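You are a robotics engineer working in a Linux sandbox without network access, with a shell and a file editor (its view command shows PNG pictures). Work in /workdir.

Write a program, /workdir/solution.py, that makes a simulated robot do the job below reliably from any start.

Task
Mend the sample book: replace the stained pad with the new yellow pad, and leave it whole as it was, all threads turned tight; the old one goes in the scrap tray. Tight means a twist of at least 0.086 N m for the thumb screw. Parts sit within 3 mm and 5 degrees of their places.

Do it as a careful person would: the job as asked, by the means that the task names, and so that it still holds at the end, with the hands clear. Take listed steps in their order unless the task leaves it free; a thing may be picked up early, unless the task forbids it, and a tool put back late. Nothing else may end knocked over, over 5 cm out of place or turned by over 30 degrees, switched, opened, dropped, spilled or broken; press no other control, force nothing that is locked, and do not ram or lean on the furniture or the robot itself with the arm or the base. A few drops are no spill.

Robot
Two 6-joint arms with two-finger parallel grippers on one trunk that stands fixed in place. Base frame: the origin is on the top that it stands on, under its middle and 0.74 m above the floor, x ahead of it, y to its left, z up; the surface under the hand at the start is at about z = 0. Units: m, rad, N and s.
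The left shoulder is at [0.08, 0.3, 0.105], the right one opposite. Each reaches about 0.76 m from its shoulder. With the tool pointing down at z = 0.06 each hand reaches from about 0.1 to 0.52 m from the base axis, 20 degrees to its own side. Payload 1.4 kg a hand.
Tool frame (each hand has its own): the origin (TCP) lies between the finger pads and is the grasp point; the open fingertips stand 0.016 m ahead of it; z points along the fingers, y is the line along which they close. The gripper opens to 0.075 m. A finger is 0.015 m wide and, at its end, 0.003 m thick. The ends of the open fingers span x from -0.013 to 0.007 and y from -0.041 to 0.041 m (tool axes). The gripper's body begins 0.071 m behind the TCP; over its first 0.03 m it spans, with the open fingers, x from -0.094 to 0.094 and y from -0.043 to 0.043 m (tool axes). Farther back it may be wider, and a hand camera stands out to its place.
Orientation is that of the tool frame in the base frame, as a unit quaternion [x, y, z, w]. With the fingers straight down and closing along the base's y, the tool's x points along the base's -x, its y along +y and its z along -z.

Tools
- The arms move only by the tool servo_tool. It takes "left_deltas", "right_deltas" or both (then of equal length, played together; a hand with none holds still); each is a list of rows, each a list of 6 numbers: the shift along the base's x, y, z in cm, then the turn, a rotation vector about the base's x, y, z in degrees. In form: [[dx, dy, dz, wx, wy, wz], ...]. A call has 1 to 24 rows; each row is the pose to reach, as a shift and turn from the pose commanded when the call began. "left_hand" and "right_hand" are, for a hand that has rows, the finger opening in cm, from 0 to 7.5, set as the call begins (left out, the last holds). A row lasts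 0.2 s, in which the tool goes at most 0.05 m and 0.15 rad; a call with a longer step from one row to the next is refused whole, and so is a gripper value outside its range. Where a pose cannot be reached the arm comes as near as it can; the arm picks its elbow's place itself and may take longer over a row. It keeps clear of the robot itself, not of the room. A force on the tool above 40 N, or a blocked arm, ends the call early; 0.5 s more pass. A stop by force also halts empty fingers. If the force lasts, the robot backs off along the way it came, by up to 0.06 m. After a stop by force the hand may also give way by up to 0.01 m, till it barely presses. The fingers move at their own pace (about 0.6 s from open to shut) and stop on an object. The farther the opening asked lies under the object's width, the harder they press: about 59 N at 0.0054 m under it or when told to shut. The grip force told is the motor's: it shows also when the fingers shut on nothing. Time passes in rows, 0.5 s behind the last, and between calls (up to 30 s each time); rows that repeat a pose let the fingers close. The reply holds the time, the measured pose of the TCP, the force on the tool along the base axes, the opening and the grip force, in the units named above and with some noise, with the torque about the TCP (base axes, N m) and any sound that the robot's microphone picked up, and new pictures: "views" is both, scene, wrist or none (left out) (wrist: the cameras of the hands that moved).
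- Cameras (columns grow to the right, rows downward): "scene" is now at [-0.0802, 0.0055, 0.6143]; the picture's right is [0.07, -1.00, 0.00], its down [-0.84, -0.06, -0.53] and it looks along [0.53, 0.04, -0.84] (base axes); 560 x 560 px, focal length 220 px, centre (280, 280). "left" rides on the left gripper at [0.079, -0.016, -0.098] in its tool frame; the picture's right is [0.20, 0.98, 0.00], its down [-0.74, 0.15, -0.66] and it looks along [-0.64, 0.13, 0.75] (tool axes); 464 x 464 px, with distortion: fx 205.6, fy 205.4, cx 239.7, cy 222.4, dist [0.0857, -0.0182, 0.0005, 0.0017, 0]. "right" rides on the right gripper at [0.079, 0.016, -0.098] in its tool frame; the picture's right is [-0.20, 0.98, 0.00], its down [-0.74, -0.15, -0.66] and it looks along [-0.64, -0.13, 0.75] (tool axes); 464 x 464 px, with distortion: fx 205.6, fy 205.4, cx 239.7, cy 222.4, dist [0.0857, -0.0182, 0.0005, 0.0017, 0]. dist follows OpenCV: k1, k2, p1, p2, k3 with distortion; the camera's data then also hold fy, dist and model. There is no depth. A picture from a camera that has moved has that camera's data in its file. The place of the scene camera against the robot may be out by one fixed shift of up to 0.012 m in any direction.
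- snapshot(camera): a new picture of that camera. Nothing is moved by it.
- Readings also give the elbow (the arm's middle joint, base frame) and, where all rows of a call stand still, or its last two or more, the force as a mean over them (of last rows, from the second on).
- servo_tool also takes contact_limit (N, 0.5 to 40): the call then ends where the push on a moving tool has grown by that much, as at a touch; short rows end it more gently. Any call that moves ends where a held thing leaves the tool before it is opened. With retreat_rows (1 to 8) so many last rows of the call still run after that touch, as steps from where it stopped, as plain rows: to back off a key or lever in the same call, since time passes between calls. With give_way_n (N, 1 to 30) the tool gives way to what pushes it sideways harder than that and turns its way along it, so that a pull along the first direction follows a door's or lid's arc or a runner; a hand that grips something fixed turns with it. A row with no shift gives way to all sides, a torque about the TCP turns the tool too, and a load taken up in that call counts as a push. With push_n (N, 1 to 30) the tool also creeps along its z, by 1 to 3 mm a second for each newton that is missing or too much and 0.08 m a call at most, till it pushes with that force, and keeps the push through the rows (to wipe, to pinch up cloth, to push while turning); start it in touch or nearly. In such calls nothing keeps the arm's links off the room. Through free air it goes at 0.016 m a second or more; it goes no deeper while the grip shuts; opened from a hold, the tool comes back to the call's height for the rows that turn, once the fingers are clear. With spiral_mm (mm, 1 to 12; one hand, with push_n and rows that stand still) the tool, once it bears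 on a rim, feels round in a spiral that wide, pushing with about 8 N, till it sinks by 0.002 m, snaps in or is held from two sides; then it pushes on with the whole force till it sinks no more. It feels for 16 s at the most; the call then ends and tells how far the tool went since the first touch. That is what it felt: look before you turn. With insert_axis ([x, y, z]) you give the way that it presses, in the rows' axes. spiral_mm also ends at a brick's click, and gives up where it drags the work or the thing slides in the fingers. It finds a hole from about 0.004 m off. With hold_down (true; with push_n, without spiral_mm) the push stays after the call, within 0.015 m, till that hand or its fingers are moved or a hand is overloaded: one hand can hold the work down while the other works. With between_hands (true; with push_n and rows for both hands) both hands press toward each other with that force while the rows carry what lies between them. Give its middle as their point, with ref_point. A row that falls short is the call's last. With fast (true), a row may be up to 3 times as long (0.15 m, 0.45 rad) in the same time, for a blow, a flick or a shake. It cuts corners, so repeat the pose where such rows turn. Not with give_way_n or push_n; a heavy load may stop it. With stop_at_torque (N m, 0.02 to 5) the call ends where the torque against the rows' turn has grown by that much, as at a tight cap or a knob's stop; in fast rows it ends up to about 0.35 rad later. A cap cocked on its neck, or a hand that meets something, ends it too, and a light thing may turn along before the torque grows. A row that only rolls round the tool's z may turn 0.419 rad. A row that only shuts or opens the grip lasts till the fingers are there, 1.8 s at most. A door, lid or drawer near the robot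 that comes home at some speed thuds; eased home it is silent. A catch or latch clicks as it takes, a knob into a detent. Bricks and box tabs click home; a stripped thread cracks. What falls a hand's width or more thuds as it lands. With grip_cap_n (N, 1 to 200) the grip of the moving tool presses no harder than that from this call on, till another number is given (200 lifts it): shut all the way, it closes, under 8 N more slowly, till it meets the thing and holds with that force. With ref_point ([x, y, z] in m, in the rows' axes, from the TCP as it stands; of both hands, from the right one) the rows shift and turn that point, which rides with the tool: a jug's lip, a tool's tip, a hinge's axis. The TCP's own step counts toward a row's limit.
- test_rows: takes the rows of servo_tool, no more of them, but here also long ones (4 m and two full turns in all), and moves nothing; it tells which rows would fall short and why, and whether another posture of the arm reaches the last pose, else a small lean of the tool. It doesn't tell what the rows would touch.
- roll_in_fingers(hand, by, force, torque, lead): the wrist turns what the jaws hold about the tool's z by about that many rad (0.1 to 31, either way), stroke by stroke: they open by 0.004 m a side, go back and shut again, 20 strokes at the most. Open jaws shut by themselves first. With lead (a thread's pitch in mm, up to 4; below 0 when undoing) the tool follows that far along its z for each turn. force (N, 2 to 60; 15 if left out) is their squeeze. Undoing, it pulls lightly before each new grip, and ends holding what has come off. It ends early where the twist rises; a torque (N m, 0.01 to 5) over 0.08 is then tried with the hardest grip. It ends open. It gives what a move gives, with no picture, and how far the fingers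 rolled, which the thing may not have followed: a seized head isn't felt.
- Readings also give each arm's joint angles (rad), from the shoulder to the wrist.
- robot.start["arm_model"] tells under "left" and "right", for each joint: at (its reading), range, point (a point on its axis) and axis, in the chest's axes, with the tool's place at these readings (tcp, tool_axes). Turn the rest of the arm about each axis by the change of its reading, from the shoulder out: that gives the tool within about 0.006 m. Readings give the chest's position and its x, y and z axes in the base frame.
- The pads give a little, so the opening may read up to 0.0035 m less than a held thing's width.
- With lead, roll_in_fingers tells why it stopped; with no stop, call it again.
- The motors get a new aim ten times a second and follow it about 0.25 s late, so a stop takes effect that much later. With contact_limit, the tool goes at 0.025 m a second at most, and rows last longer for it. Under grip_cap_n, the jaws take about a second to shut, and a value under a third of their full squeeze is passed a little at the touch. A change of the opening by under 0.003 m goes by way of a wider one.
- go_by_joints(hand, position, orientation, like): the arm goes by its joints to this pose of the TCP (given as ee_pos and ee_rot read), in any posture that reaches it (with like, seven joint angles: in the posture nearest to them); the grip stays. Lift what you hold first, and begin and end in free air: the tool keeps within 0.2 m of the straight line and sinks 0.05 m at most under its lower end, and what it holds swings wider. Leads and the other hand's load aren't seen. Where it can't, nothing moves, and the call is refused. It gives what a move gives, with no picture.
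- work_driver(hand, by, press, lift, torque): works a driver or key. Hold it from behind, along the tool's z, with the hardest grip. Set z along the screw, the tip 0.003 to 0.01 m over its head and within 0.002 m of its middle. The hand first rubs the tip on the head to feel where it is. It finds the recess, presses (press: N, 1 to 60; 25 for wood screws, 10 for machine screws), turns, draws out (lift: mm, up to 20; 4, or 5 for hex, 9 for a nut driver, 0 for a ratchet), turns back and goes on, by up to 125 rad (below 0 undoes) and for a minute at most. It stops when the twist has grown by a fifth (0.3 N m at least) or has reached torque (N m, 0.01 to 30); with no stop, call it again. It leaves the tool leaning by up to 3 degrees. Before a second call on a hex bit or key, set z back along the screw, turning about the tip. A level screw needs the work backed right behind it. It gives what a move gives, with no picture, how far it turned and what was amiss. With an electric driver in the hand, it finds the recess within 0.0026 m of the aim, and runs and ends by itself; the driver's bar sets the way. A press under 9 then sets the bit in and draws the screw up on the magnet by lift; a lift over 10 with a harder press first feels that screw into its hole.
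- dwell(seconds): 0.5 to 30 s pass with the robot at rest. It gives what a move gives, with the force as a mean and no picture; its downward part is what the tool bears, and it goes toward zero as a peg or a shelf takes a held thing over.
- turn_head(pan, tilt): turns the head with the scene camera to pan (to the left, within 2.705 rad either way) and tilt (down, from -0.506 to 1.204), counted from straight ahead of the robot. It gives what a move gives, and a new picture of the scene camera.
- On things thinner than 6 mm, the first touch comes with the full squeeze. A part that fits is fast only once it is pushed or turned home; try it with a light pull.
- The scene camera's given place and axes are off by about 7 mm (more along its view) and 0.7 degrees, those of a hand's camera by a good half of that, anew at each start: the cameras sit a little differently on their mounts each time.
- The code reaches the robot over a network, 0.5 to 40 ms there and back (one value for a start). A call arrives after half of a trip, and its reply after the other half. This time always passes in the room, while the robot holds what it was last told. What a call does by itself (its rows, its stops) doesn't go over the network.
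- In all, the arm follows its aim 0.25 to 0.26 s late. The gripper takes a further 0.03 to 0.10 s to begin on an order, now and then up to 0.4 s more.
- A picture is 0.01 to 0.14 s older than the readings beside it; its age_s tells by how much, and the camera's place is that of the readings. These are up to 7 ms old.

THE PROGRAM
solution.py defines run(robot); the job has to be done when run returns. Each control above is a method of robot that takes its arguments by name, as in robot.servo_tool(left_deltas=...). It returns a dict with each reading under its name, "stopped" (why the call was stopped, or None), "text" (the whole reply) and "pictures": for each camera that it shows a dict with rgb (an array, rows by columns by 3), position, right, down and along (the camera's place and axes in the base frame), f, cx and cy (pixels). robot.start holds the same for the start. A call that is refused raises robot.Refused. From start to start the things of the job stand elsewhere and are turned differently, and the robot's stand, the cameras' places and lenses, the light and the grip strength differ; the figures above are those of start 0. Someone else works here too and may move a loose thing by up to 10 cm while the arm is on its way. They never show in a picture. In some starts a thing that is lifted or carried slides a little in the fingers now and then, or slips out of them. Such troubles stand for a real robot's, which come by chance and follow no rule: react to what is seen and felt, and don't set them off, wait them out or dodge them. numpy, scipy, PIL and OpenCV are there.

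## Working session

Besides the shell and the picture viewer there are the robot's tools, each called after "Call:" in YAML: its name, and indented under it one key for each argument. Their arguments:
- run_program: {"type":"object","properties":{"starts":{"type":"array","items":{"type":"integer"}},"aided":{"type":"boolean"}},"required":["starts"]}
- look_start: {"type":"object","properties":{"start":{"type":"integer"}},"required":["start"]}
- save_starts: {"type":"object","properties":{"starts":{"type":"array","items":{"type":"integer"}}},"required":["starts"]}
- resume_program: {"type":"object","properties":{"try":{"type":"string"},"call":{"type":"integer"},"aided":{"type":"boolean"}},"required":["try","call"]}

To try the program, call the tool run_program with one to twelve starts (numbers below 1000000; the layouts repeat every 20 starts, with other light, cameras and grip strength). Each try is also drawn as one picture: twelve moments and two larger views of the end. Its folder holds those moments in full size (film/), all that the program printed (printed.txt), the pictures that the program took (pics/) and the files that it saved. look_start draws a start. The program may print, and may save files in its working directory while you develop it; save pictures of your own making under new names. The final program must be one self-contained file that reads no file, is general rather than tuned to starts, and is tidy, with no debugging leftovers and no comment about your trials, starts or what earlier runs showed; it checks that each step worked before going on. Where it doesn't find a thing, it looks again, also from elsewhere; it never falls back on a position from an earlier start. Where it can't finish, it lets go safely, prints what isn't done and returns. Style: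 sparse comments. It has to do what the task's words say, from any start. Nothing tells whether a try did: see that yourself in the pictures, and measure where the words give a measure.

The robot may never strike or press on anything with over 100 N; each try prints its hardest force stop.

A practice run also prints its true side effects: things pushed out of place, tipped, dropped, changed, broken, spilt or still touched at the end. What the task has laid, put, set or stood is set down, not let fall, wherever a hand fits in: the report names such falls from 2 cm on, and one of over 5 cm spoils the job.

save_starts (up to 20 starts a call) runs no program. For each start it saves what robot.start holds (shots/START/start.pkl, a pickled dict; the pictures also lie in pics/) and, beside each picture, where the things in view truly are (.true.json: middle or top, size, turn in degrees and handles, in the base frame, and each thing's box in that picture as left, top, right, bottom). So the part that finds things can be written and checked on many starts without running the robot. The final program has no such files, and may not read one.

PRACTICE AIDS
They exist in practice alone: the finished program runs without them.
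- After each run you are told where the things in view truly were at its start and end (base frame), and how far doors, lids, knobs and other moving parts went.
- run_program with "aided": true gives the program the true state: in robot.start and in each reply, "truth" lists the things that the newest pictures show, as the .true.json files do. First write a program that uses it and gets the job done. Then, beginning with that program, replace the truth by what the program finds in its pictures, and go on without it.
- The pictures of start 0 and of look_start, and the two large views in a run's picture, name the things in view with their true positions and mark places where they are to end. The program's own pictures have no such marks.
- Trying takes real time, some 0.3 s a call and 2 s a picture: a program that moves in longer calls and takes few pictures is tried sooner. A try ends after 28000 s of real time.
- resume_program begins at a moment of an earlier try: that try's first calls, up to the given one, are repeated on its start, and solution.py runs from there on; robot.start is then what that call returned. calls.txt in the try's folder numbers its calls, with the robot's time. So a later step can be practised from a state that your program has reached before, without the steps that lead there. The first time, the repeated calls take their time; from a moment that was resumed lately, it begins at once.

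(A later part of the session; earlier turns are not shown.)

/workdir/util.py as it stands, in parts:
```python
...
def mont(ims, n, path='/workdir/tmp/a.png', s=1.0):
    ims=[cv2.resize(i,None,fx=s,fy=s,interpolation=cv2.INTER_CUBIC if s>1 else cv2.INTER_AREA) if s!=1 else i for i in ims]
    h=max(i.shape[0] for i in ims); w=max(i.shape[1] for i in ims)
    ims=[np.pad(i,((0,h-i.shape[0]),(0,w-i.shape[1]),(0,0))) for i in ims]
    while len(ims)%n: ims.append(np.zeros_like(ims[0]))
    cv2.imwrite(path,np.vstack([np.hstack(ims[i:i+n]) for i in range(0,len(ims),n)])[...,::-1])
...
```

```bash
cd /workdir && cat src/c_vision.py
```

```text
from b_model import *
# ---------------------------------------------------------------- seeing

class View:
    def __init__(self, picture):
        self.rgb = picture['rgb'].astype(np.float32)
        self.shade = shade(cv2.GaussianBlur(self.rgb, (0, 0), 0.8))
        self.size = np.array(self.rgb.shape[1::-1])
        self.f = np.array([picture['f'], picture.get('fy', picture['f'])])
        self.centre = np.array([picture['cx'], picture['cy']]) - 0.5
        self.dist = np.array(picture.get('dist', np.zeros(5)), float)
        axes = np.array([picture['right'], picture['down'], picture['along']]).T
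        self.pose = self.told = frame(Rotation.from_matrix(axes).as_matrix(), picture['position'])

    def bend(self, p):
        k1, k2, p1, p2, k3 = self.dist
        x, y = p[..., 0], p[..., 1]
        r = np.minimum(x * x + y * y, 3.5)
        g = 1 + r * (k1 + r * (k2 + r * k3))
        return np.stack([x * g + 2 * p1 * x * y + p2 * (r + 2 * x * x),
                         y * g + p1 * (r + 2 * y * y) + 2 * p2 * x * y], -1)

    def pixel(self, X):
        Y = (X - self.pose[:3, 3]) @ self.pose[:3, :3]
        return self.bend(Y[..., :2] / np.maximum(Y[..., 2:], 1e-3)) * self.f + self.centre

    def ray(self, uv):
        want = (uv - self.centre) / self.f
        p = want.copy()
        for _ in range(8):
            p += 0.9 * (want - self.bend(p))
        d = np.concatenate([p, np.ones_like(p[..., :1])], -1) @ self.pose[:3, :3].T
        return d / np.linalg.norm(d, axis=-1, keepdims=True)

    def inside(self, uv, rim=4):
        return ((uv > rim) & (uv < self.size - 1 - rim)).all(-1)

    def normals(self, X, along):
        t = self.pixel(X + 1e-4 * along) - self.pixel(X)
        return t[:, ::-1] * [-1, 1] / (np.linalg.norm(t, axis=1)[:, None] + 1e-12)


def sample(image, uv):
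    n = uv.size // 2
    grid = np.zeros((n // 1000 + 1, 1000, 2), np.float32)
    grid.reshape(-1, 2)[:n] = uv.reshape(-1, 2)
    out = cv2.remap(image, grid, None, cv2.INTER_LINEAR, borderMode=cv2.BORDER_REPLICATE)
    return out.reshape(-1, 3)[:n].reshape(*uv.shape[:-1], 3)


def pick(edges, which):
    return {key: value[which] for key, value in edges.items()}


def cast(view, bodies, uv):
    """Depth, stuff and surface normal of the model at these pixels."""
    rays = view.ray(uv.reshape(-1, 2))
    depth, stuff, facing = np.full(len(rays), np.inf), np.full(len(rays), -1), np.zeros((len(rays), 3))
    for body in bodies:
        R = body.pose[:3, :3]
        eye, local = carry(inv(body.pose), view.pose[:3, 3]), rays @ R
        for solid in body.solids:
            t, face = solid.hit(eye, local)
            m = t < depth
            depth[m], stuff[m], facing[m] = t[m], solid.stuff, solid.planes[face[m], :3] @ R.T
    shape = uv.shape[:-1]
    return depth.reshape(shape), stuff.reshape(shape), facing.reshape(*shape, 3)


def outline(view, bodies, wanted, step=3.):
    """Points on the visible outlines of the wanted bodies, with the stuff expected on either side."""
    parts = []
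    for k, body in enumerate(wanted):
        eye = carry(inv(body.pose), view.pose[:3, 3])
        for solid in body.solids:
            front = (solid.planes[:, :3] @ eye + solid.planes[:, 3] > 0)[solid.sides]
            ends = solid.ends[(front.sum(1) == 1) & (solid.trust > 0)]
            run = ends[:, 1] - ends[:, 0]
            span = np.linalg.norm(run, axis=1)
            n = np.clip(np.round(span * view.f[0] / max(np.linalg.norm(solid.mid - eye), 0.1) / step), 1, 60)
            n = n.astype(int)
            e = np.repeat(np.arange(len(n)), n)
            t = (np.arange(len(e)) - (np.cumsum(n) - n)[e] + 0.5) / n[e]
            parts.append((carry(body.pose, ends[e, 0] + t[:, None] * run[e]),
                          (run[e] / span[e, None]) @ body.pose[:3, :3].T,
                          np.full(len(e), k), np.full(len(e), solid.trust), np.full(len(e), solid.stuff)))
    E = dict(zip(('X', 'along', 'body', 'trust', 'own'), map(np.concatenate, zip(*parts))))
    E['uv'], E['n'] = view.pixel(E['X']), view.normals(E['X'], E['along'])
    E = pick(E, view.inside(E['uv'], 6) & ((E['X'] - view.pose[:3, 3]) @ view.pose[:3, 2] > 0.02))
    across = np.array([-2.5, -0.3, 0.3, 2.5])[:, None]
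    depth, stuff, facing = cast(view, bodies, E['uv'][:, None] + across * E['n'][:, None])
    E['sides'] = stuff[:, 1:3]
    E['clean'] = ((facing[:, [0, 3]] * facing[:, [1, 2]]).sum(-1) > 0.7).all(1)
    ok = (stuff[:, 0] == stuff[:, 1]) & (stuff[:, 2] == stuff[:, 3]) & (stuff[:, 1] != stuff[:, 2])
    ok &= depth[:, 1:3].min(1) > np.linalg.norm(E['X'] - view.pose[:3, 3], axis=1) - 3 * MM
    ok &= (E['sides'] == E['own'][:, None]).any(1) & ((stuff >= 0) & (stuff != STUFF['hand'])).all(1)
    return pick(E, ok)


def seek(view, E, reach):
    """How far along its normal each edge point is found in the picture (px), and how clearly."""
    tangent = E['n'][:, None, ::-1] * [1, -1]
    want = SHADES[E['sides'][:, 1]] - SHADES[E['sides'][:, 0]]
    want /= (want ** 2).sum(1)[:, None]

    def profile(offsets):
        uv = E['uv'][:, None] + offsets[..., None] * E['n'][:, None]
        return sum(sample(view.rgb, uv + k * tangent) for k in (-1, 0, 1)) / 3

    s = np.arange(-reach - 1.5, reach + 1.51, 0.5)
    level = (shade(profile(s[None])) * want[:, None]).sum(-1)
    rise = (level[:, 6:] - level[:, :-6]).clip(0, 1)
    best = (rise * np.exp(-0.5 * (s[3:-3] / (reach + 1)) ** 2)).argmax(1)
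    offset, rise = s[3:-3][best], rise[np.arange(len(best)), best]
    if reach > 3:
        return offset, rise * (rise > 0.3)
    for _ in range(3):
        rgb = profile(offset[:, None] + np.arange(-2.5, 2.51, 0.5))
        light = rgb ** 2.2
        a, b = light[:, :2].mean(1)[:, None], light[:, -2:].mean(1)[:, None]
        mix = ((light - a) * (b - a)).sum(-1) / (((b - a) ** 2).sum(-1) + 1e-6)
        step = (0.5 - mix[:, 1:-1]).sum(1) * 0.5
        offset = offset + step.clip(-1, 1)
    a, b = rgb[:, :2].mean(1), rgb[:, -2:].mean(1)
    good = (((shade(b) - shade(a)) * want).sum(1) > 0.3) & (np.abs(step) < 0.3)
    good &= (np.abs(mix - 0.5).max(1) < 1) & (np.abs(offset) < reach + 0.5)
    return offset, good * (np.linalg.norm(b - a, axis=1) / 50).clip(0, 1) * np.where(E['clean'], 1, 0.4)


def slopes(view, E, pivot):
    """Change of each edge point along its normal for a small shift, and turn about pivot, of what it lies on."""
    G = np.stack([((view.pixel(E['X'] + 1e-5 * a) - E['uv']) * E['n']).sum(1) / 1e-5 for a in np.eye(3)], 1)
    return np.hstack([G, np.cross(E['X'] - pivot, G)])


def solve(J, r, weight, info, pull, scale):
    """Robust least squares with a prior; gives the step, its covariance and what is left."""
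    d = np.zeros(J.shape[1])
    for k in np.geomspace(4, 1, 8):
        Jw = J.T * (weight / (1 + ((r - J @ d) / (scale * k)) ** 2) ** 2 / (2 * scale) ** 2)
        H = Jw @ J + info
        d = np.linalg.solve(H, Jw @ r + info @ pull)
    return d, np.linalg.inv(H), r - J @ d


def agreement(view, E, uv, normals):
    """How well the colours beside the edge points would suit the model if the points lay at uv."""
    want = SHADES[E['sides'][:, 1]] - SHADES[E['sides'][:, 0]]
    got = sample(view.shade, uv + 2 * normals) - sample(view.shade, uv - 2 * normals)
    return ((1 - ((got - want) ** 2).sum(-1) / (want ** 2).sum(1)).clip(0, 1) * view.inside(uv)).mean(-1)


def thin(E, most):
    return pick(E, slice(None, None, len(E['X']) // most + 1))


def swing_camera(view, bodies, wanted, turn):
    """Tries turns of the camera up to this angle and keeps the one that suits the picture best."""
    E = thin(outline(view, bodies, wanted, 6), 300)
    if len(E['X']) < 10:
        return
    eye, R = view.pose[:3, 3], view.pose[:3, :3]
    steps = np.arange(-turn, turn + 1e-6, 0.015)
    turns = [rot(R @ [a, b, c]) for a in steps for b in steps for c in np.arange(-0.6 * turn, 0.61 * turn, 0.03)]
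    score = agreement(view, E, view.pixel((E['X'] - eye) @ np.array(turns) + eye), E['n'])
    view.pose = frame(turns[score.argmax()] @ R, eye)


def fit(view, cov, bodies, wanted, riding=None, swing=0.):
    """Fits the camera, and those wanted bodies that have a covariance, to the picture.

    riding are the bodies that move with the camera. Returns the camera's covariance."""
    loose = [b for b in wanted if b.cov is not None]
    riding = riding or []
    start, priors = view.pose, [b.pose for b in loose]
    info = np.zeros((6 + 6 * len(loose),) * 2)
    for i, c in enumerate([cov] + [b.cov for b in loose]):
        info[6 * i:6 * i + 6, 6 * i:6 * i + 6] = np.linalg.inv(c)

    def ride(before):
        step = view.pose @ inv(before)
        for b in riding:
            b.pose = step @ b.pose
        priors[:] = [step @ p if b in riding else p for b, p in zip(loose, priors)]

    if swing:
        swing_camera(view, bodies, [b for b in wanted if b not in riding], swing)
        ride(start)
    for reach, scale in ((8, 3), (5, 1.5), (3, 0.8), (2, 0.5), (1.5, 0.35)):
        E = outline(view, bodies, wanted, 5 if reach > 2 else 3)
        r, weight = seek(view, E, reach)
        J = np.zeros((len(r), len(info)))
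        J[:, :6] = -slopes(view, E, view.pose[:3, 3]) * ~np.array([b in riding for b in wanted])[E['body'], None]
        for i, b in enumerate(loose):
            m = E['body'] == wanted.index(b)
            J[m, 6 * i + 6:6 * i + 12] = slopes(view, pick(E, m), b.pose[:3, 3])
        pull = np.concatenate([gap(start, view.pose)] + [gap(p, b.pose) for p, b in zip(priors, loose)])
        d, post, left = solve(J, r, weight * E['trust'], info, pull, scale)
        for i, b in enumerate(loose):
            b.pose = moved(b.pose, d[6 * i + 6:6 * i + 12])
        before, view.pose = view.pose, moved(view.pose, d[:6])
        ride(before)
    E['found'] = (weight > 0) & (np.abs(left) < 1)
    E['left'] = left
    for k, b in enumerate(wanted):
        m = E['body'] == k
        b.shown, b.seen = m.sum(), E['found'][m].sum() / max(m.sum(), 1)
    view.edges = E
    return post[:6, :6]


def finger_edges(view, opening):
    X, along = [], []
    for side in (-1, 1):
        for a, b, n in FINGER_EDGES:
            a, b = ((np.array(p) * MM + [0, opening / 2, 0]) * [1, side, 1] for p in (a, b))
            X.append(a + (np.arange(n)[:, None] + 1) / (n + 1) * (b - a))
            along.append(np.tile(side * (b - a) / np.linalg.norm(b - a), (n, 1)))
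    X, along = np.vstack(X), np.vstack(along)
    return dict(X=X, uv=view.pixel(X), n=view.normals(X, along), clean=np.ones(len(X), bool),
                sides=np.tile([STUFF['hand'], STUFF['air']], (len(X), 1)))


def find_mount(shots, told):
    """The hand camera's true pose in the tool frame, from pictures of the empty fingers and their openings."""
    poses = [view.pose for view, _ in shots]
    shifts = np.mgrid[-18:19, -18:19].reshape(2, -1).T
    score = 0
    for view, opening in shots:
        view.pose = told
        E = finger_edges(view, opening)
        uv = E['uv'] + shifts[:, None]
        rise = sample(view.shade, uv + 1.5 * E['n']) - sample(view.shade, uv - 1.5 * E['n'])
        score = score + rise[..., 2].clip(-0.1, 0.12).mean(1)
    mount = told @ frame(p=np.r_[-shifts[score.argmax()] * 0.125 / view.f, 0])
    info = np.zeros((7, 7))
    info[:6, :6], info[6, 6] = np.linalg.inv(spread(3.5, 0.3)), 0.15 ** -2
    for reach, scale in ((5, 2), (4, 1.5), (3, 1), (2, 0.5), (2, 0.3), (1.5, 0.25)):
        parts = []
        for view, opening in shots:
            view.pose = mount
            E = finger_edges(view, opening)
            parts.append((np.c_[-slopes(view, E, mount[:3, 3]), np.ones(len(E['X']))], *seek(view, E, reach)))
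        J, r, weight = map(np.concatenate, zip(*parts))
        d, _, left = solve(J, r, weight, info, np.r_[gap(told, mount), 0], scale)
        mount = moved(mount, d[:6])
    for (view, _), pose in zip(shots, poses):
        view.pose = pose
    return mount, np.mean((weight > 0) & (np.abs(left) < 0.6))


def sweep(view, backdrop, bodies, poses, shifts):
    """Tries the bodies at each pose with each shift; gives (score, pose) of the best shift for each pose."""
    keep, found = [b.pose for b in bodies], []
    for pose in poses:
        for b, p in zip(bodies, keep):
            b.pose = pose @ inv(keep[0]) @ p
        E = thin(outline(view, backdrop + bodies, bodies, 3), 150)
        if len(E['X']) > 5:
            score = agreement(view, E, view.pixel(E['X'] + shifts[:, None]), E['n'])
            found.append((score.max(), frame(p=shifts[score.argmax()]) @ pose))
    for b, p in zip(bodies, keep):
        b.pose = p
    return sorted(found, key=lambda f: -f[0])


def grid(dx, dy, step):
    x, y = np.meshgrid(np.arange(-dx, dx + 1e-6, step), np.arange(-dy, dy + 1e-6, step))
    return np.c_[x.ravel(), y.ravel(), np.zeros(x.size)] * MM
```

```bash
cd /workdir && cat src/d_arm.py src/e_world.py
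```

```text
from c_vision import *
# ---------------------------------------------------------------- moving

JOINTS = [0, 1, 3, 4, 5, 6]
FRICTION = np.array([6, 19, 16, 10, 10, 12]) * 1e-3     # rad by which each joint trails its command
SHAKE = FRICTION * [1, 1, -1, 1, 1, 1]
TIP = 16 * MM


class Trouble(Exception):
    pass


class Chain:
    """The arm's kinematics as the motors read them, in the base frame."""

    def __init__(self, start, hand):
        model = start['arm_model'][hand]
        chest = frame(np.array(start['chest axes']).T, start['chest position'])
        self.rest = np.array(model['at'])[JOINTS]
        self.low, self.high = np.array(model['range'])[JOINTS].T
        self.points = carry(chest, np.array(model['point'])[JOINTS])
        axes = np.array(model['axis'])[JOINTS] @ chest[:3, :3].T
        self.axes = axes / np.linalg.norm(axes, axis=1)[:, None]
        self.tool = chest @ frame(Rotation.from_matrix(np.array(model['tool_axes']).T).as_matrix(), model['tcp'])

    def forward(self, q):
        T, axes, points = np.eye(4), np.zeros((6, 3)), np.zeros((6, 3))
        for j, (axis, point, turn) in enumerate(zip(self.axes, self.points, q - self.rest)):
            axes[j], points[j] = T[:3, :3] @ axis, carry(T, point)
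            R = rot(axis * turn)
            T = T @ frame(R, point - R @ point)
        T = T @ self.tool
        return T, np.vstack([np.cross(axes, T[:3, 3] - points).T, axes.T])

    def margin(self, q):
        return -1. if q is None else min((q - self.low).min(), (self.high - q).min())


class Arm:
    """One arm. error holds its joint offsets, its shift against the board and its sag, learnt from pictures."""

    def __init__(self, job, name):
        self.job, self.name, self.side = job, name, 1 if name == 'left' else -1
        self.chain = Chain(job.robot.start, name)
        self.error = np.zeros(13)
        self.cov = np.diag(np.r_[np.array([1.2, 1.5, 1.5, 2, 2, 2.5]) * DEG, 0.012, 0.012, 0.002,
                                 0.05, 0.1, 0.3, 0.3] ** 2)
        self.q = self.mount = self.held = self.grip = self.rest_load = None
        self.shots = []
        self.read(job.robot.start)
        self.anchor()
        self.rest_load = self.load(*self.chain.forward(self.q))

    def read(self, reply):
        self.told = frame(Rotation.from_quat(reply[self.name + '_ee_rot']).as_matrix(), reply[self.name + '_ee_pos'])
        self.opening = reply[self.name + '_gripper_width']
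        self.force = np.array(reply.get(self.name + '_mean force', reply[self.name + '_ft_force']))
        q = np.array(reply[self.name + '_joint angles'])[JOINTS]
        T, J = self.chain.forward(q)
        w = np.repeat([1e4, 1.2e3], 3)
        q = q + np.linalg.lstsq(np.vstack([J * w[:, None], 2e3 * np.eye(6)]),
                                np.r_[gap(self.told, T) * w, np.zeros(6)], rcond=None)[0]
        if self.q is not None:
            step = np.abs(q - self.q)
            self.cov[:6, :6] += np.diag((np.minimum(step, 0.002) * (step > 0.0008) + 0.008 * step) ** 2)
        self.q = q

    def anchor(self):
        """Takes the commanded pose to be where the arm stands, as after a call that moved it by itself."""
        self.aim, self.bias, self.sure = self.chain.forward(self.q)[0], np.zeros(6), False

    @staticmethod
    def load(T, J):
        return (J[2] + np.cross(J[3:].T, T[:3, :3] @ [-0.04, 0, -0.11])[:, 2])[1:5]

    def model(self, q):
        """True tool pose at these readings, with its derivatives by the joints and by the error terms."""
        load = self.load(*self.chain.forward(q)) - self.rest_load
        T, J = self.chain.forward(q + self.error[:6] + np.r_[0, load * self.error[9:], 0])
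        J = np.kron(np.eye(2), self.job.base[:3, :3]) @ J
        return (frame(p=self.error[6:9]) @ self.job.base @ T, J,
                np.hstack([J, np.eye(6)[:, :3], J[:, 1:5] * load]))

    @property
    def tool(self):
        return self.model(self.q)[0]

    def joints_for(self, T, q=None):
        q = np.array(self.chain.rest if q is None else q)
        for _ in range(30):
            now, J, _ = self.model(q)
            miss = gap(T, now)
            if np.abs(miss).max() < 2e-5:
                return q
            d = np.linalg.solve(J.T @ J + 1e-6 * np.eye(6), J.T @ miss)
            q += d * min(1, 0.5 / np.abs(d).max())
        return None

    def margin(self, T):
        return self.chain.margin(self.joints_for(T))

    def bearing(self, point):
        d = point - carry(self.job.base, self.chain.points[0])
        return np.arctan2(d[1], d[0])

    def eased(self, T, q=None, margin=0.035):
        """Joints for T, leaning the tool outward as far as the reach asks for."""
        axis = rot(UP * self.bearing(T[:3, 3])) @ [0, -1, 0]
        for lean in np.arange(0, 30, 1.5) * DEG:
            found = self.joints_for(frame(rot(axis * lean) @ T[:3, :3], T[:3, 3]), q)
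            if self.chain.margin(found) >= margin:
                return found
        raise Trouble(f'the {self.name} arm cannot reach its goal')

    def play(self, path, opening=None, picture=False, **options):
        """Commands these joint positions in turn, as rows of servo_tool."""
        poses = [self.aim]
        for q in path:
            T = self.chain.forward(np.clip(q + self.bias, self.chain.low + 0.004, self.chain.high - 0.004))[0]
            before, d = poses[-1], gap(T, poses[-1])
            n = int(max(np.linalg.norm(d[:3]) / 0.045, np.linalg.norm(d[3:]) / 0.14)) + 1
            poses += [moved(before, d * (k + 1) / n) for k in range(n)]
        if opening is not None:
            options[self.name + '_hand'] = round(float(np.clip(opening * 100, 0, 7.5)), 2)
        for i in range(1, len(poses), 20):
            part = poses[i:i + 20]
            options[self.name + '_deltas'] = [(gap(T, self.aim) * np.repeat([100, 1 / DEG], 3)).tolist() for T in part]
            if picture and i + 20 >= len(poses):
                options['views'] = 'wrist'
            reply = self.job.call('servo_tool', **options)
            self.aim = part[-1]
            if reply['stopped'] or 'short by' in reply['text']:
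                self.anchor()
            if reply['stopped']:
                raise Trouble(f"the {self.name} arm was stopped: {reply['stopped']}")
        return reply

    def follow(self, path, **options):
        """Goes along a joint path, leading each joint by its friction."""
        path = np.array([self.q, *path])
        lead = 0.8 * FRICTION * np.tanh(np.diff(path, axis=0) / 0.0015)
        rows = path[1:] + lead
        return self.play([*rows, rows[-1], path[-1]], **options)

    def line(self, T, speed=0.02):
        """A joint path that takes the tool straight to T, at about speed (m a row)."""
        start, end = self.tool, self.eased(T)
        length = max(np.linalg.norm(T[:3, 3] - start[:3, 3]), 0.2 * np.abs(end - self.q).max())
        n = int(1.5 * length / speed) + 2
        path = [self.q]
        for t in (1 - np.cos(np.pi * np.arange(1, n) / n)) / 2:
            R = self.model(self.q + t * (end - self.q))[0][:3, :3]
            path.append(self.eased(frame(R, start[:3, 3] + t * (T[:3, 3] - start[:3, 3])), path[-1], 0.01))
        return path[1:] + [end]

    def glide(self, T, speed=0.02, **options):
        return self.follow(self.line(T, speed), **options)

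    def shake(self, q, rows=8, **options):
        """Works the joints through their friction with a fading dither, so that they come to rest at q."""
        amounts = np.linspace(1.05, 0.65, rows) * (-1) ** np.arange(rows) * self.job.luck.choice([-1, 1])
        return self.play([q + a * SHAKE for a in amounts] + [q], **options)

    def miss(self, T, span):
        """The farthest that points within span of the tool lie from where they would at T."""
        d = gap(T, self.tool)
        return np.linalg.norm(d[:3]) + span * np.linalg.norm(d[3:])

    def settle(self, T, tolerance, span=0.03, tries=6):
        """In free air, brings the readings to those of T."""
        q = self.eased(T, margin=0.02)
        T = self.model(q)[0]
        for _ in range(tries):
            if self.sure and self.miss(T, span) < tolerance:
                break
            self.shake(q)
            self.bias += (q - self.q) * (0.35 if self.sure else 0.9)
            self.sure = True

    def stay(self, rows=2, **options):
        """Holds the commanded pose, as when only the fingers move."""
        options[self.name + '_deltas'] = [[0] * 6] * rows
        return self.job.call('servo_tool', **options)

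    def set_fingers(self, opening, **options):
        return self.stay(3, **{self.name + '_hand': round(float(opening * 100), 2)}, **options)

    def camera(self):
        """Expected pose of the hand's camera, and how it depends on the error terms."""
        T, _, G = self.model(self.q)
        return T @ self.mount, lever(T[:3, :3] @ self.mount[:3, 3]) @ G

    def learn(self, pose, cov):
        """Takes in a fitted camera pose."""
        for _ in range(2):
            expected, G = self.camera()
            S = G @ self.cov @ G.T + 1e-10 * np.eye(6)
            K = self.cov @ G.T @ np.linalg.inv(S)
            self.error = self.error + K @ gap(pose, expected)
        self.cov = self.cov - K @ (S - cov) @ K.T
from d_arm import *
# ---------------------------------------------------------------- keeping track

class World:
    def __init__(self, robot):
        self.robot, self.luck = robot, np.random.default_rng(0)
        self.board, self.book = make_board(), make_book()
        self.old, self.new = make_pad('stained pad', at(0, 0, GREEN_TOP)), make_pad('new pad', at(*RESTS[0], REST_TOP))
        self.cover, self.tray = make_cover(at(0, 0, PAD_TOP)), make_tray(at(-55, -225, BOARD_TOP))
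        self.screws = [make_screw(f'{side} thumb screw', at(x, y, COVER_TOP))
                       for side, (x, y) in zip(('left', 'right'), POSTS)]
        self.things = [self.old, self.new, self.cover, self.tray, *self.screws]
        self.bodies = [self.board, self.book, *self.things]
        self.base = np.eye(4)
        self.arms = [Arm(self, 'left'), Arm(self, 'right')]
        self.left, self.right = self.arms

    def call(self, control, **arguments):
        reply = getattr(self.robot, control)(**arguments)
        if 'left_ee_pos' in reply:
            for arm in self.arms:
                arm.read(reply)
                if arm.held:
                    arm.held.pose = arm.tool @ arm.grip
        return reply

    def find_board(self):
        picture = self.robot.start['pictures']['scene']
        for pan, dip in ((0, 1), (0.4, 0.9), (-0.4, 0.9), (None, None)):
            view = View(picture)
            found = sweep(view, [], self.bodies, [at(310, 0, 0, a * DEG) for a in range(-20, 21, 4)], grid(130, 250, 6))
            if found:
                view.pose = inv(found[0][1]) @ view.told
                fit(view, spread(np.array([12, 12, 7]), np.array([0.7, 0.7, 3])), self.bodies, self.bodies)
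                if self.board.seen > 0.45:
                    where, eye = view.told @ inv(view.pose), view.told[:3, 3]
                    ray = where[:3, 3] - eye
                    self.base = inv(frame(rot(UP * heading(where)), eye - ray * eye[2] / ray[2]))
                    return
            if pan is not None:
                picture = self.call('turn_head', pan=pan, tilt=dip)['pictures']['scene']
        raise Trouble('the work board was not found')

    def calibrate(self, arm, picture):
        """Adds a picture of the empty fingers to those from which the camera's mount is found."""
        view = View(picture)
        arm.shots.append((view, arm.opening))
        arm.mount, share = find_mount(arm.shots, inv(arm.told) @ view.told)
        return share

    def look(self, arm, loose=(), picture=None):
        """Takes a picture with the hand's camera; updates the arm, what it holds and the loose bodies."""
        picture = picture or self.call('snapshot', camera=arm.name)['pictures'][arm.name]
        view = View(picture)
        view.pose, G = arm.camera()
        cov = G @ arm.cov @ G.T + 1e-10 * np.eye(6)
        hand = make_hand(arm.tool, arm.opening, 1.2)
        hands = [hand] + [make_hand(other.tool, other.opening, 8) for other in self.arms if other is not arm]
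        for body in self.things:
            body.cov = spread(np.array([1.5, 1.5, 0.2]), np.array([0.2, 0.2, 1])) if body in loose else None
        riding = [hand]
        if arm.held:
            arm.held.pose = arm.tool @ arm.grip
            arm.held.cov = spread(np.array([1.5, 0.5, 1]), np.array([1, 2, 1]), arm.tool[:3, :3])
            riding.append(arm.held)
        wanted = [self.board, self.book] + [b for b in self.things if b.cov is not None]
        doubt = 2.5 * np.sqrt(np.trace(cov[3:, 3:]) / 3 + np.trace(cov[:3, :3]) / 0.12)
        cov = fit(view, cov, self.bodies + hands, wanted, riding, min(doubt, 0.2) if doubt > 0.035 else 0)
        arm.learn(view.pose, cov)
        if arm.held:
            arm.grip = arm.mount @ inv(view.pose) @ arm.held.pose
        return view
```

```bash
cd /workdir && cat dev.py util.py solution.py; ls runs; ls runs/008_start1
```

```text
"""development wrapper: logs calls, fits and checkpoints"""
import sys, os, pickle, time
sys.path.insert(0, '/workdir'); sys.path.insert(0, '/workdir/src')
from util import *
class Rec:
    def __init__(s, robot):
        s._r = robot; s.start = robot.start; s.Refused = robot.Refused; s.n = 0; s.truth = robot.start.get('truth'); s.t = 0
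        s.log = []
    def __getattr__(s, name):
        if name.startswith('_'): raise AttributeError(name)
        def f(**kw):
            r = getattr(s._r, name)(**kw); s.n += 1; s.t = r.get('time_s', s.t)
            if r.get('truth'): s.truth = r['truth']
            s.log.append((s.n, name, kw, {k: v for k, v in r.items() if k != 'pictures'}))
            return r
        return f
def note(*a):
    with open('notes.txt', 'a') as f: print(*a, file=f)
def extra(r):
    return [l for l in r['text'].split('\n') if not any(l.startswith(p) for p in ('time_s', 'left_', 'right_', 'chest', 'head pan'))]
def mixin(Base):
    class Dev(Base):
        def look(self, arm, *a, **kw):
            before = arm.tool
            v = super().look(arm, *a, **kw); R = self.robot
            os.makedirs('fit', exist_ok=True)
            cv2.imwrite(f'fit/{R.n:04d}.jpg', draw(v)[:680, :, ::-1], [1, 90])
            w = [b for b in self.bodies if b.cov is not None or b in (self.board, self.book)]
            note(R.n, 'look', arm.name[0], 'tool', arm.tool[:3, 3] * 1000, 'jump', (gap(arm.tool, before) * U).round(1), ' '.join('%s:%d/%.2f' % (b.name[:7], b.shown, b.seen) for b in w))
            return v
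        def true(self, body):
            """true pose numbers in the board frame"""
            T = self.robot.truth or []
            name = {'new pad': 'yellow pad', 'cover': 'titled cover'}.get(body.name, 'thumb screw' if 'screw' in body.name else body.name)
            c = [t for t in T if t['name'] == name and 'centre' in t]
            if not c: return None
            t = min(c, key=lambda t: np.linalg.norm(np.array(t['centre']) - self.origin - body.pose[:3, 3]))
            return (np.array(t['centre']) - self.origin) * 1000, t['yaw'] + 90, t['tilt']
        def tell(self, body):
            mid = body.pose @ [0, 0, .0025 if 'screw' in body.name else body.height / 2, 1]
            note(self.robot.n, body.name, 'est', mid[:3] * 1000, (Rotation.from_matrix(body.pose[:3, :3]).as_rotvec() * U[3:]).round(1), 'true', self.true(body))
        def save(self, tag):
            R = self.robot; self.robot = None; shots = [a.shots for a in self.arms]
            for a in self.arms: a.shots = []
            cls = self.__class__; self.__class__ = Base
            pickle.dump(self, open(f'state_{tag}.pkl', 'wb'))
            self.__class__ = cls; self.robot = R
            for a, s in zip(self.arms, shots): a.shots = s
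            note(R.n, 'CHECKPOINT', tag, 't=%.0f' % R.t)
    return Dev
from scipy.spatial.transform import Rotation
from a_geometry import gap
def begin(Base, robot, state=None):
    R = Rec(robot); Dev = mixin(Base)
    if state:
        w = pickle.load(open(state, 'rb')); w.__class__ = Dev; w.robot = R
    else:
        w = Dev(R)
        w.origin = np.array([t for t in R.truth if t['name'] == 'back cover'][0]['centre']) * [1, 1, 0] if R.truth else None
    return w
def end(w):
    pickle.dump(w.robot.log, open('log.pkl', 'wb'))
import pickle, cv2, numpy as np, glob, sys
sys.path.insert(0,'/workdir/src')
np.set_printoptions(precision=2,suppress=True,linewidth=170)
U=np.repeat([1000,180/np.pi],3)
def rundir(run,start='*'): return glob.glob(f'/workdir/runs/{run:03d}_*start{start}')[0]
def load(run,start='*'): return pickle.load(open(rundir(run,start)+'/log.pkl','rb'))
def mont(ims, n, path='/workdir/tmp/a.png', s=1.0):
    ims=[cv2.resize(i,None,fx=s,fy=s,interpolation=cv2.INTER_CUBIC if s>1 else cv2.INTER_AREA) if s!=1 else i for i in ims]
    h=max(i.shape[0] for i in ims); w=max(i.shape[1] for i in ims)
    ims=[np.pad(i,((0,h-i.shape[0]),(0,w-i.shape[1]),(0,0))) for i in ims]
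    while len(ims)%n: ims.append(np.zeros_like(ims[0]))
    cv2.imwrite(path,np.vstack([np.hstack(ims[i:i+n]) for i in range(0,len(ims),n)])[...,::-1])
def draw(view, z=2):
    E=view.edges
    im = cv2.resize(view.rgb.astype(np.uint8), None, fx=z, fy=z, interpolation=cv2.INTER_CUBIC)
    for uv, f in zip(view.pixel(E['X']), E['found']):
        cv2.circle(im, tuple(np.round(((uv + .5) * z - .5) * 16).astype(int)), 12, (0, 255, 0) if f else (255, 0, 255), -1, cv2.LINE_AA, 4)
    return im
import sys; sys.path.insert(0, '/workdir')
from dev import *
from e_world import *
def run(robot):
    w = begin(World, robot); t0 = time.time()
    try:
        w.find_board()
        a = w.left
        note(w.calibrate(a, robot.start['pictures']['left']))
        w.look(a, picture=robot.start['pictures']['left'])
        for T in [frame(pointing(-20 * DEG), (0.0, 0.19, 0.12)), frame(pointing(-40 * DEG), (0.015, 0.055, 0.11))]:
            a.glide(T)
            p = w.call('snapshot', camera='left')['pictures']['left']
            note(w.calibrate(a, p), a.mount[:3, 3] * 1000)
            w.look(a, picture=p)
        s = w.screws[0]
        yaw = a.bearing(s.pose[:3, 3])
        for z, tol in ((90, 1), (66.5, .7), (66.5, .7)):
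            T = frame(pointing(yaw), (0.015, 0.055, z * MM))
            a.glide(T, 0.008, opening=0.04); note('glide', gap(a.tool, T) * U)
            a.settle(T, tol * MM); note(w.robot.n, 'settle', gap(a.tool, T) * U)
            w.look(a, [s, w.cover]); w.tell(s); w.tell(w.cover)
        w.save('grip')
        for k in range(4):
            r = w.call('roll_in_fingers', hand='left', by=-6.3, lead=-0.7, force=25)
            note(extra(r), r['time_s'], r['left_gripper_width']); a.anchor()
            w.look(a, [s, w.cover]); w.tell(s); note(gap(a.tool, T) * U, time.time() - t0)
            if a.opening < .024: break
    finally:
        end(w)
002_start1
003_start1
004_start1
005_start0
005_start3
005_start5
006_start2
007_start2
008_start1
calls.txt
film
film.png
fit
log.pkl
notes.txt
pics
printed.txt
solution.py
state_grip.pkl
```

```bash
cd /workdir && cat src/a_geometry.py src/b_model.py; cat runs/008_start1/notes.txt; cat runs/008_start1/calls.txt
```

```text
"""Mends the sample book: screws out, cover off, stained pad to scrap, new pad on, cover on, screws tight.

All poses are 4x4 matrices in the frame of the work board: origin under the middle of the book, x toward the screws'
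side, z up from the table. The hand cameras are fitted to a model of the board, which corrects the arms' readings.
"""
import cv2
import numpy as np
from scipy.spatial import ConvexHull
from scipy.spatial.transform import Rotation

MM = 1e-3
DEG = np.pi / 180
UP = np.array([0., 0., 1.])


# ---------------------------------------------------------------- geometry

def rot(v):
    return cv2.Rodrigues(np.asarray(v, float))[0]


def frame(R=np.eye(3), p=(0, 0, 0)):
    T = np.eye(4)
    T[:3, :3], T[:3, 3] = R, p
    return T


def at(x, y, z, yaw=0.):
    """An upright pose, from millimetres and radians."""
    return frame(rot(UP * yaw), np.array([x, y, z]) * MM)


def inv(T):
    return frame(T[:3, :3].T, -T[:3, :3].T @ T[:3, 3])


def carry(T, X):
    return X @ T[:3, :3].T + T[:3, 3]


def gap(A, B):
    """The shift and turn that take B to A."""
    return np.r_[A[:3, 3] - B[:3, 3], Rotation.from_matrix(A[:3, :3] @ B[:3, :3].T).as_rotvec()]


def moved(T, d):
    return frame(rot(d[3:]) @ T[:3, :3], T[:3, 3] + d[:3])


def raised(T, dz):
    return frame(T[:3, :3], T[:3, 3] + UP * dz)


def heading(T):
    return np.arctan2(T[1, 0], T[0, 0])


def tilt(T):
    return np.arccos(np.clip(T[2, 2], -1, 1))


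def pointing(yaw, lean=0.):
    """Fingers down, the camera looking toward yaw, the fingers leaning that way by lean."""
    return rot(UP * yaw) @ np.diag([-1., 1., -1.]) @ rot([0, -lean, 0])


def lever(arm):
    """Carries a shift and turn about one point over to a point that lies arm from it."""
    A = np.eye(6)
    A[:3, 3:] = np.cross(np.eye(3), arm).T
    return A


def spread(shift, turn, axes=np.eye(3)):
    """Covariance of a pose from its deviations (mm, degrees) along the given axes."""
    R = np.kron(np.eye(2), axes)
    return R @ np.diag(np.r_[np.ones(3) * shift * MM, np.ones(3) * turn * DEG] ** 2) @ R.T
from a_geometry import *
# ---------------------------------------------------------------- models of the things

COLOURS = dict(board=(170, 170, 168), table=(200, 155, 105), wood=(130, 88, 62), brass=(190, 150, 50),
               red=(150, 55, 50), label=(235, 230, 210), yellow=(225, 185, 85), green=(55, 110, 50),
               blue=(45, 80, 125), tray=(50, 50, 52), bore=(45, 28, 18), punch=(105, 82, 30),
               hand=(45, 45, 45), air=(110, 110, 110))
STUFF = {name: i for i, name in enumerate(COLOURS)}


def shade(rgb):
    """Two colour ratios and a little brightness, so that shadows count for little."""
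    g = np.log(np.asarray(rgb, np.float32) + 6)
    return np.stack([g[..., 0] - g[..., 1], g[..., 1] - g[..., 2], 0.25 * g.mean(-1)], -1)


SHADES = shade(list(COLOURS.values()))


class Solid:
    """A convex piece, from its corners in mm; trust weighs its edges in a fit."""

    def __init__(self, corners, stuff, trust=1.):
        v = np.array(corners, float) * MM
        hull = ConvexHull(v)
        self.planes, face = np.unique(hull.equations.round(7), axis=0, return_inverse=True)
        self.stuff, self.trust, self.corners = STUFF[stuff], trust, v
        edges = [(v[np.delete(tri, k)], (face[i], face[j]))
                 for i, (tri, near) in enumerate(zip(hull.simplices, hull.neighbors))
                 for k, j in enumerate(near) if i < j and face[i] != face[j]]
        self.ends, self.sides = map(np.array, zip(*edges))
        self.mid = (v.min(0) + v.max(0)) / 2
        self.radius = np.linalg.norm(v - self.mid, axis=1).max()

    def hit(self, eye, rays):
        depth, face = np.full(len(rays), np.inf), np.zeros(len(rays), int)
        c = self.mid - eye
        near = np.flatnonzero(c @ c - (rays @ c) ** 2 < self.radius ** 2)
        rate = rays[near] @ self.planes[:, :3].T
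        rate[np.abs(rate) < 1e-12] = 1e-12
        t = -(self.planes[:, :3] @ eye + self.planes[:, 3]) / rate
        enter = np.where(rate < 0, t, -np.inf)
        first = enter.max(1)
        ok = (first > 0) & (first <= np.where(rate > 0, t, np.inf).min(1))
        depth[near[ok]], face[near] = first[ok], enter.argmax(1)
        return depth, face


def box(x, y, dx, dy, z0, z1, stuff, trust=1.):
    return Solid([(x + a * dx / 2, y + b * dy / 2, z) for a in (-1, 1) for b in (-1, 1) for z in (z0, z1)],
                 stuff, trust)


def disc(x, y, width, z0, z1, stuff, trust=1., sides=16):
    turns = np.arange(sides) * 2 * np.pi / sides
    return Solid([(x + width / 2 * np.cos(a), y + width / 2 * np.sin(a), z) for a in turns for z in (z0, z1)],
                 stuff, trust)


class Body:
    """Solids that move together. cov is how far its pose may be off; seen is the share of its edges last found."""

    def __init__(self, name, solids, pose=np.eye(4), cov=None, width=0., height=0.):
        self.name, self.solids, self.pose, self.cov = name, solids, pose, cov
        self.width, self.height = width * MM, height * MM
        self.holder, self.seen, self.shown = None, 0., 0


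POSTS = [(15, 55), (15, -55)]
PARKING = [(110, 24), (110, -24)]
RESTS = [(-60, 225), (30, 225), (120, 225), (40, -225), (130, -225)]
BOARD_TOP, REST_TOP, BLOCK_TOP, GREEN_TOP, PAD_TOP, POST_TOP, COVER_TOP, TRAY_FLOOR = 12, 20, 24, 34, 43, 46, 47, 16
SHANK, HEAD_TOP = 8, 13


def make_board():
    solids = [box(0, 0, 1600, 2000, -20, 0, 'table', 0), box(25, 0, 300, 680, 0, BOARD_TOP, 'board', 0.5),
              box(110, 0, 32, 90, BOARD_TOP, BLOCK_TOP, 'wood')]
    solids += [box(x, y + side, 68, 10, BOARD_TOP, 19.8, 'wood') for x, y in RESTS for side in (-35, 35)]
    solids += [disc(x, y, 6.2, 23, 24.02, 'bore') for x, y in PARKING]
    for a in (-1, 1):
        for b in (-1, 1):
            solids += [box(a * 33.9, b * 75.3, 7.8, 33, BOARD_TOP, 16.7, 'brass', 0.4),
                       box(a * 25.8, b * 87.9, 24, 7.8, BOARD_TOP, 16.7, 'brass', 0.4)]
    return Body('work board', solids)


def make_book():
    solids = [box(0, 0, 58, 166, BOARD_TOP, 16, 'red', 0.4), box(0, 0, 52, 160, 16, 25, 'blue', 0.5),
              box(0, 0, 52, 160, 25, GREEN_TOP, 'green')]
    return Body('book', solids + [disc(x, y, 6, GREEN_TOP, POST_TOP, 'brass', 0.5) for x, y in POSTS])


def make_pad(name, pose):
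    solids = [box(0, 0, 52, 160, 0, 9, 'yellow')] + [disc(x, y, 7, 8, 9.02, 'punch') for x, y in POSTS]
    return Body(name, solids, pose, width=52, height=9)


def make_cover(pose):
    solids = [box(0, 0, 58, 166, 0, 4, 'red'), box(-10, 0, 22.4, 100.6, 3, 4.05, 'label', 0.5)]
    return Body('cover', solids, pose, width=58, height=4)


def make_screw(name, pose):
    solids = [disc(0, 0, 21.7, 3.3, HEAD_TOP, 'brass', sides=36), disc(0, 0, 10, 0, 3.3, 'brass', 0),
              disc(0, 0, 4, -SHANK, 0, 'brass', 0)]
    return Body(name, solids, pose, width=22, height=HEAD_TOP)


def make_tray(pose):
    solids = [box(0, 0, 95, 195, 0, 22, 'tray', 0.1), box(0, 0, 85, 205, 0, 22, 'tray', 0.1)]
    return Body('scrap tray', solids, pose, width=95, height=22)


def make_hand(tool, opening, slack):
    """What the gripper hides from view, grown by slack (mm)."""
    tip = [(5, 17, 2.6), (-8, 17, 2.6), (6.6, -13, 6.5), (-31, -13, 6.5)]
    root = tip[2:] + [(8, -42, 17.2), (-50, -42, 17.2), (9, -72, 31), (-75, -72, 31)]
    solids = [Solid([(x + np.sign(x) * slack, side * (opening / MM / 2 + y), z + slack)
                     for x, z, thick in part for y in (-slack, thick + slack)], 'hand', 0)
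              for part in (tip, root) for side in (-1, 1)]
    solids += [box(-38, 0, 104, 96, -260, -58, 'hand', 0)]
    return Body('hand', solids, tool)


# Edges of a finger as its camera sees them (tool axes, mm, y from the gripping face) and the points taken on each.
FINGER_EDGES = [((7.86, 17.09, -42), (6.52, 6.41, -12.91), 12), ((6.52, 6.41, -12.91), (4.8, 2.49, 16.86), 12),
                ((4.8, 0, 16.86), (-7.92, 0, 16.86), 4), ((-7.92, 0, 16.86), (-26.56, 0, -8), 8),
                ((-26.56, 0, -8), (-46.74, 0, -38), 8)]
0.7727272727272727
0 look l tool [ 62.87 269.08 118.94] jump [ 0.2 -8.   1.8  0.   1.8  0.8] work bo:227/0.89 book:0/0.00
0.8068181818181818 [  81.66  -14.99 -103.28]
2 look l tool [ -0.68 192.34 118.24] jump [-0.9  3.1 -1.1  0.1  0.2  0. ] work bo:273/0.79 book:103/0.71
0.821969696969697 [  81.49  -14.98 -103.33]
4 look l tool [ 14.85  56.83 107.44] jump [-0.2 -0.2 -2.4  0.3  0.2  0. ] work bo:290/0.84 book:38/0.92
glide [ 0.51  0.47  1.91 -0.26 -0.05 -0.03]
11 settle [-1.52  0.25 -1.91  0.13  0.13 -0.03]
12 look l tool [13.49 55.08 88.01] jump [ 0.  -0.2 -0.1  0.1 -0.1 -0.2] work bo:337/0.88 book:59/0.95 cover:95/0.96 left th:34/0.59
12 left thumb screw est [13.97 55.29 49.48] [ 0. -0. -0.] true (array([15., 55., 49.]), 0.0, 0)
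12 cover est [ 0.32  0.1  44.98] [0. 0. 0.] true (array([ 0.,  0., 45.]), 0.0, 0)
glide [ 0.68 -1.08  2.11 -0.   -0.21 -0.1 ]
17 settle [-0.15 -0.21 -0.27  0.15 -0.05 -0.09]
18 look l tool [14.5  54.37 65.95] jump [-0.3 -0.4 -0.3  0.  -0.  -0.1] work bo:305/0.85 book:107/0.97 cover:87/0.86 left th:37/0.62
18 left thumb screw est [15.14 54.47 49.5 ] [-0.  0.  0.] true (array([15., 55., 49.]), 0.0, 0)
18 cover est [ 0.19  0.29 44.95] [0.1 0.  0.2] true (array([ 0.,  0., 45.]), 0.0, 0)
glide [ 0.1  -0.4  -0.51  0.07 -0.12 -0.08]
25 settle [-0.66  0.15 -0.9   0.16  0.11 -0.06]
26 look l tool [13.91 55.13 65.38] jump [-0.4 -0.  -0.2  0.1 -0.  -0.1] work bo:306/0.85 book:107/0.97 cover:91/0.84 left th:37/0.54
26 left thumb screw est [15.04 54.49 49.5 ] [-0.  0.  0.] true (array([15., 55., 49.]), 0.0, 0)
26 cover est [ 0.18  0.11 44.91] [0.1 0.  0.2] true (array([ 0.,  0., 45.]), 0.0, 0)
26 CHECKPOINT grip t=50
['fingers rolled: -1.99', 'strokes: 5'] 129.3 0.0744
28 look l tool [14.78 52.01 64.29] jump [ 0.3 -2.5  2.1 -0.3 -0.2 -0.1] work bo:170/0.68 book:0/0.00 cover:163/0.82 left th:43/0.77
28 left thumb screw est [14.57 54.29 49.48] [-0.  0.  0.] true (array([16., 54., 50.]), 96.0, 0)
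[ -0.22  -2.99  -2.21   0.46   1.99 124.77] 140.4550929069519
['fingers rolled: -0.052', 'strokes: 3', 'stopped: the arm has no room for the strokes'] 154.6 0.0205
30 look l tool [15.73 51.57 64.74] jump [-0.2 -0.7 -0.1 -0.1  0.2  0.1] work bo:161/0.69 book:0/0.00 cover:118/1.00 left th:16/0.75
30 left thumb screw est [14.99 54.75 49.48] [-0.  0.  0.] true (array([16., 55., 50.]), 97.0, 2)
[  0.73  -3.43  -1.76   1.02   2.8  124.83] 173.699364900589
1 3.8 s servo_tool
2 3.9 s snapshot
3 7.3 s servo_tool
4 7.3 s snapshot
5 9.4 s servo_tool
6 11.7 s servo_tool
7 14.0 s servo_tool
8 16.4 s servo_tool
9 18.7 s servo_tool
10 21.0 s servo_tool
11 23.4 s servo_tool
12 23.4 s snapshot
13 25.6 s servo_tool
14 28.0 s servo_tool
15 30.3 s servo_tool
16 32.6 s servo_tool
17 35.0 s servo_tool
18 35.0 s snapshot
19 36.4 s servo_tool
20 38.8 s servo_tool
21 41.1 s servo_tool
22 43.4 s servo_tool
23 45.8 s servo_tool
24 48.1 s servo_tool
25 50.4 s servo_tool
26 50.4 s snapshot
27 129.3 s roll_in_fingers
28 129.4 s snapshot
29 154.6 s roll_in_fingers
30 154.6 s snapshot
```

View /workdir/runs/008_start1/film.png

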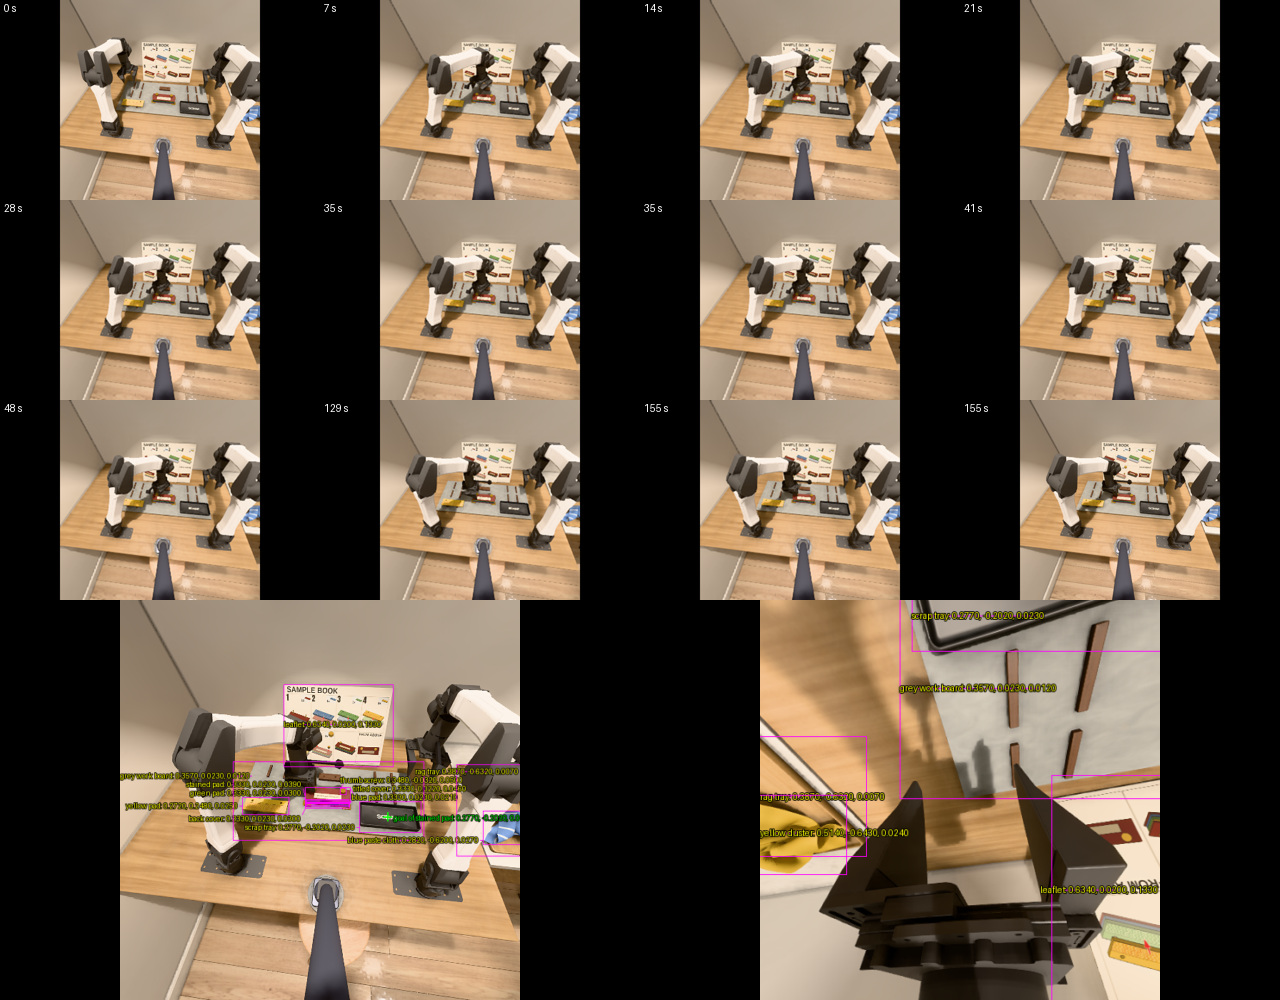

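```bash
cd /workdir && python3 -c "
from util import *
im=cv2.imread('start0/pics/000_scene.png')[...,::-1]
a=cv2.imread('runs/008_start1/fit/0026.jpg')[...,::-1]
mont([cv2.resize(im[90:330,170:450],None,fx=3,fy=3,interpolation=cv2.INTER_CUBIC),a],2)
"; cat runs/008_start1/printed.txt | head -30; ls runs/008_start1/pics
```

```text
000_left.json
000_left.png
000_right.json
000_right.png
000_scene.json
000_scene.png
002_left.json
002_left.png
005_left.json
005_left.png
015_left.json
015_left.png
023_left.json
023_left.png
033_left.json
033_left.png
036_left.json
036_left.png
039_left.json
039_left.png
```

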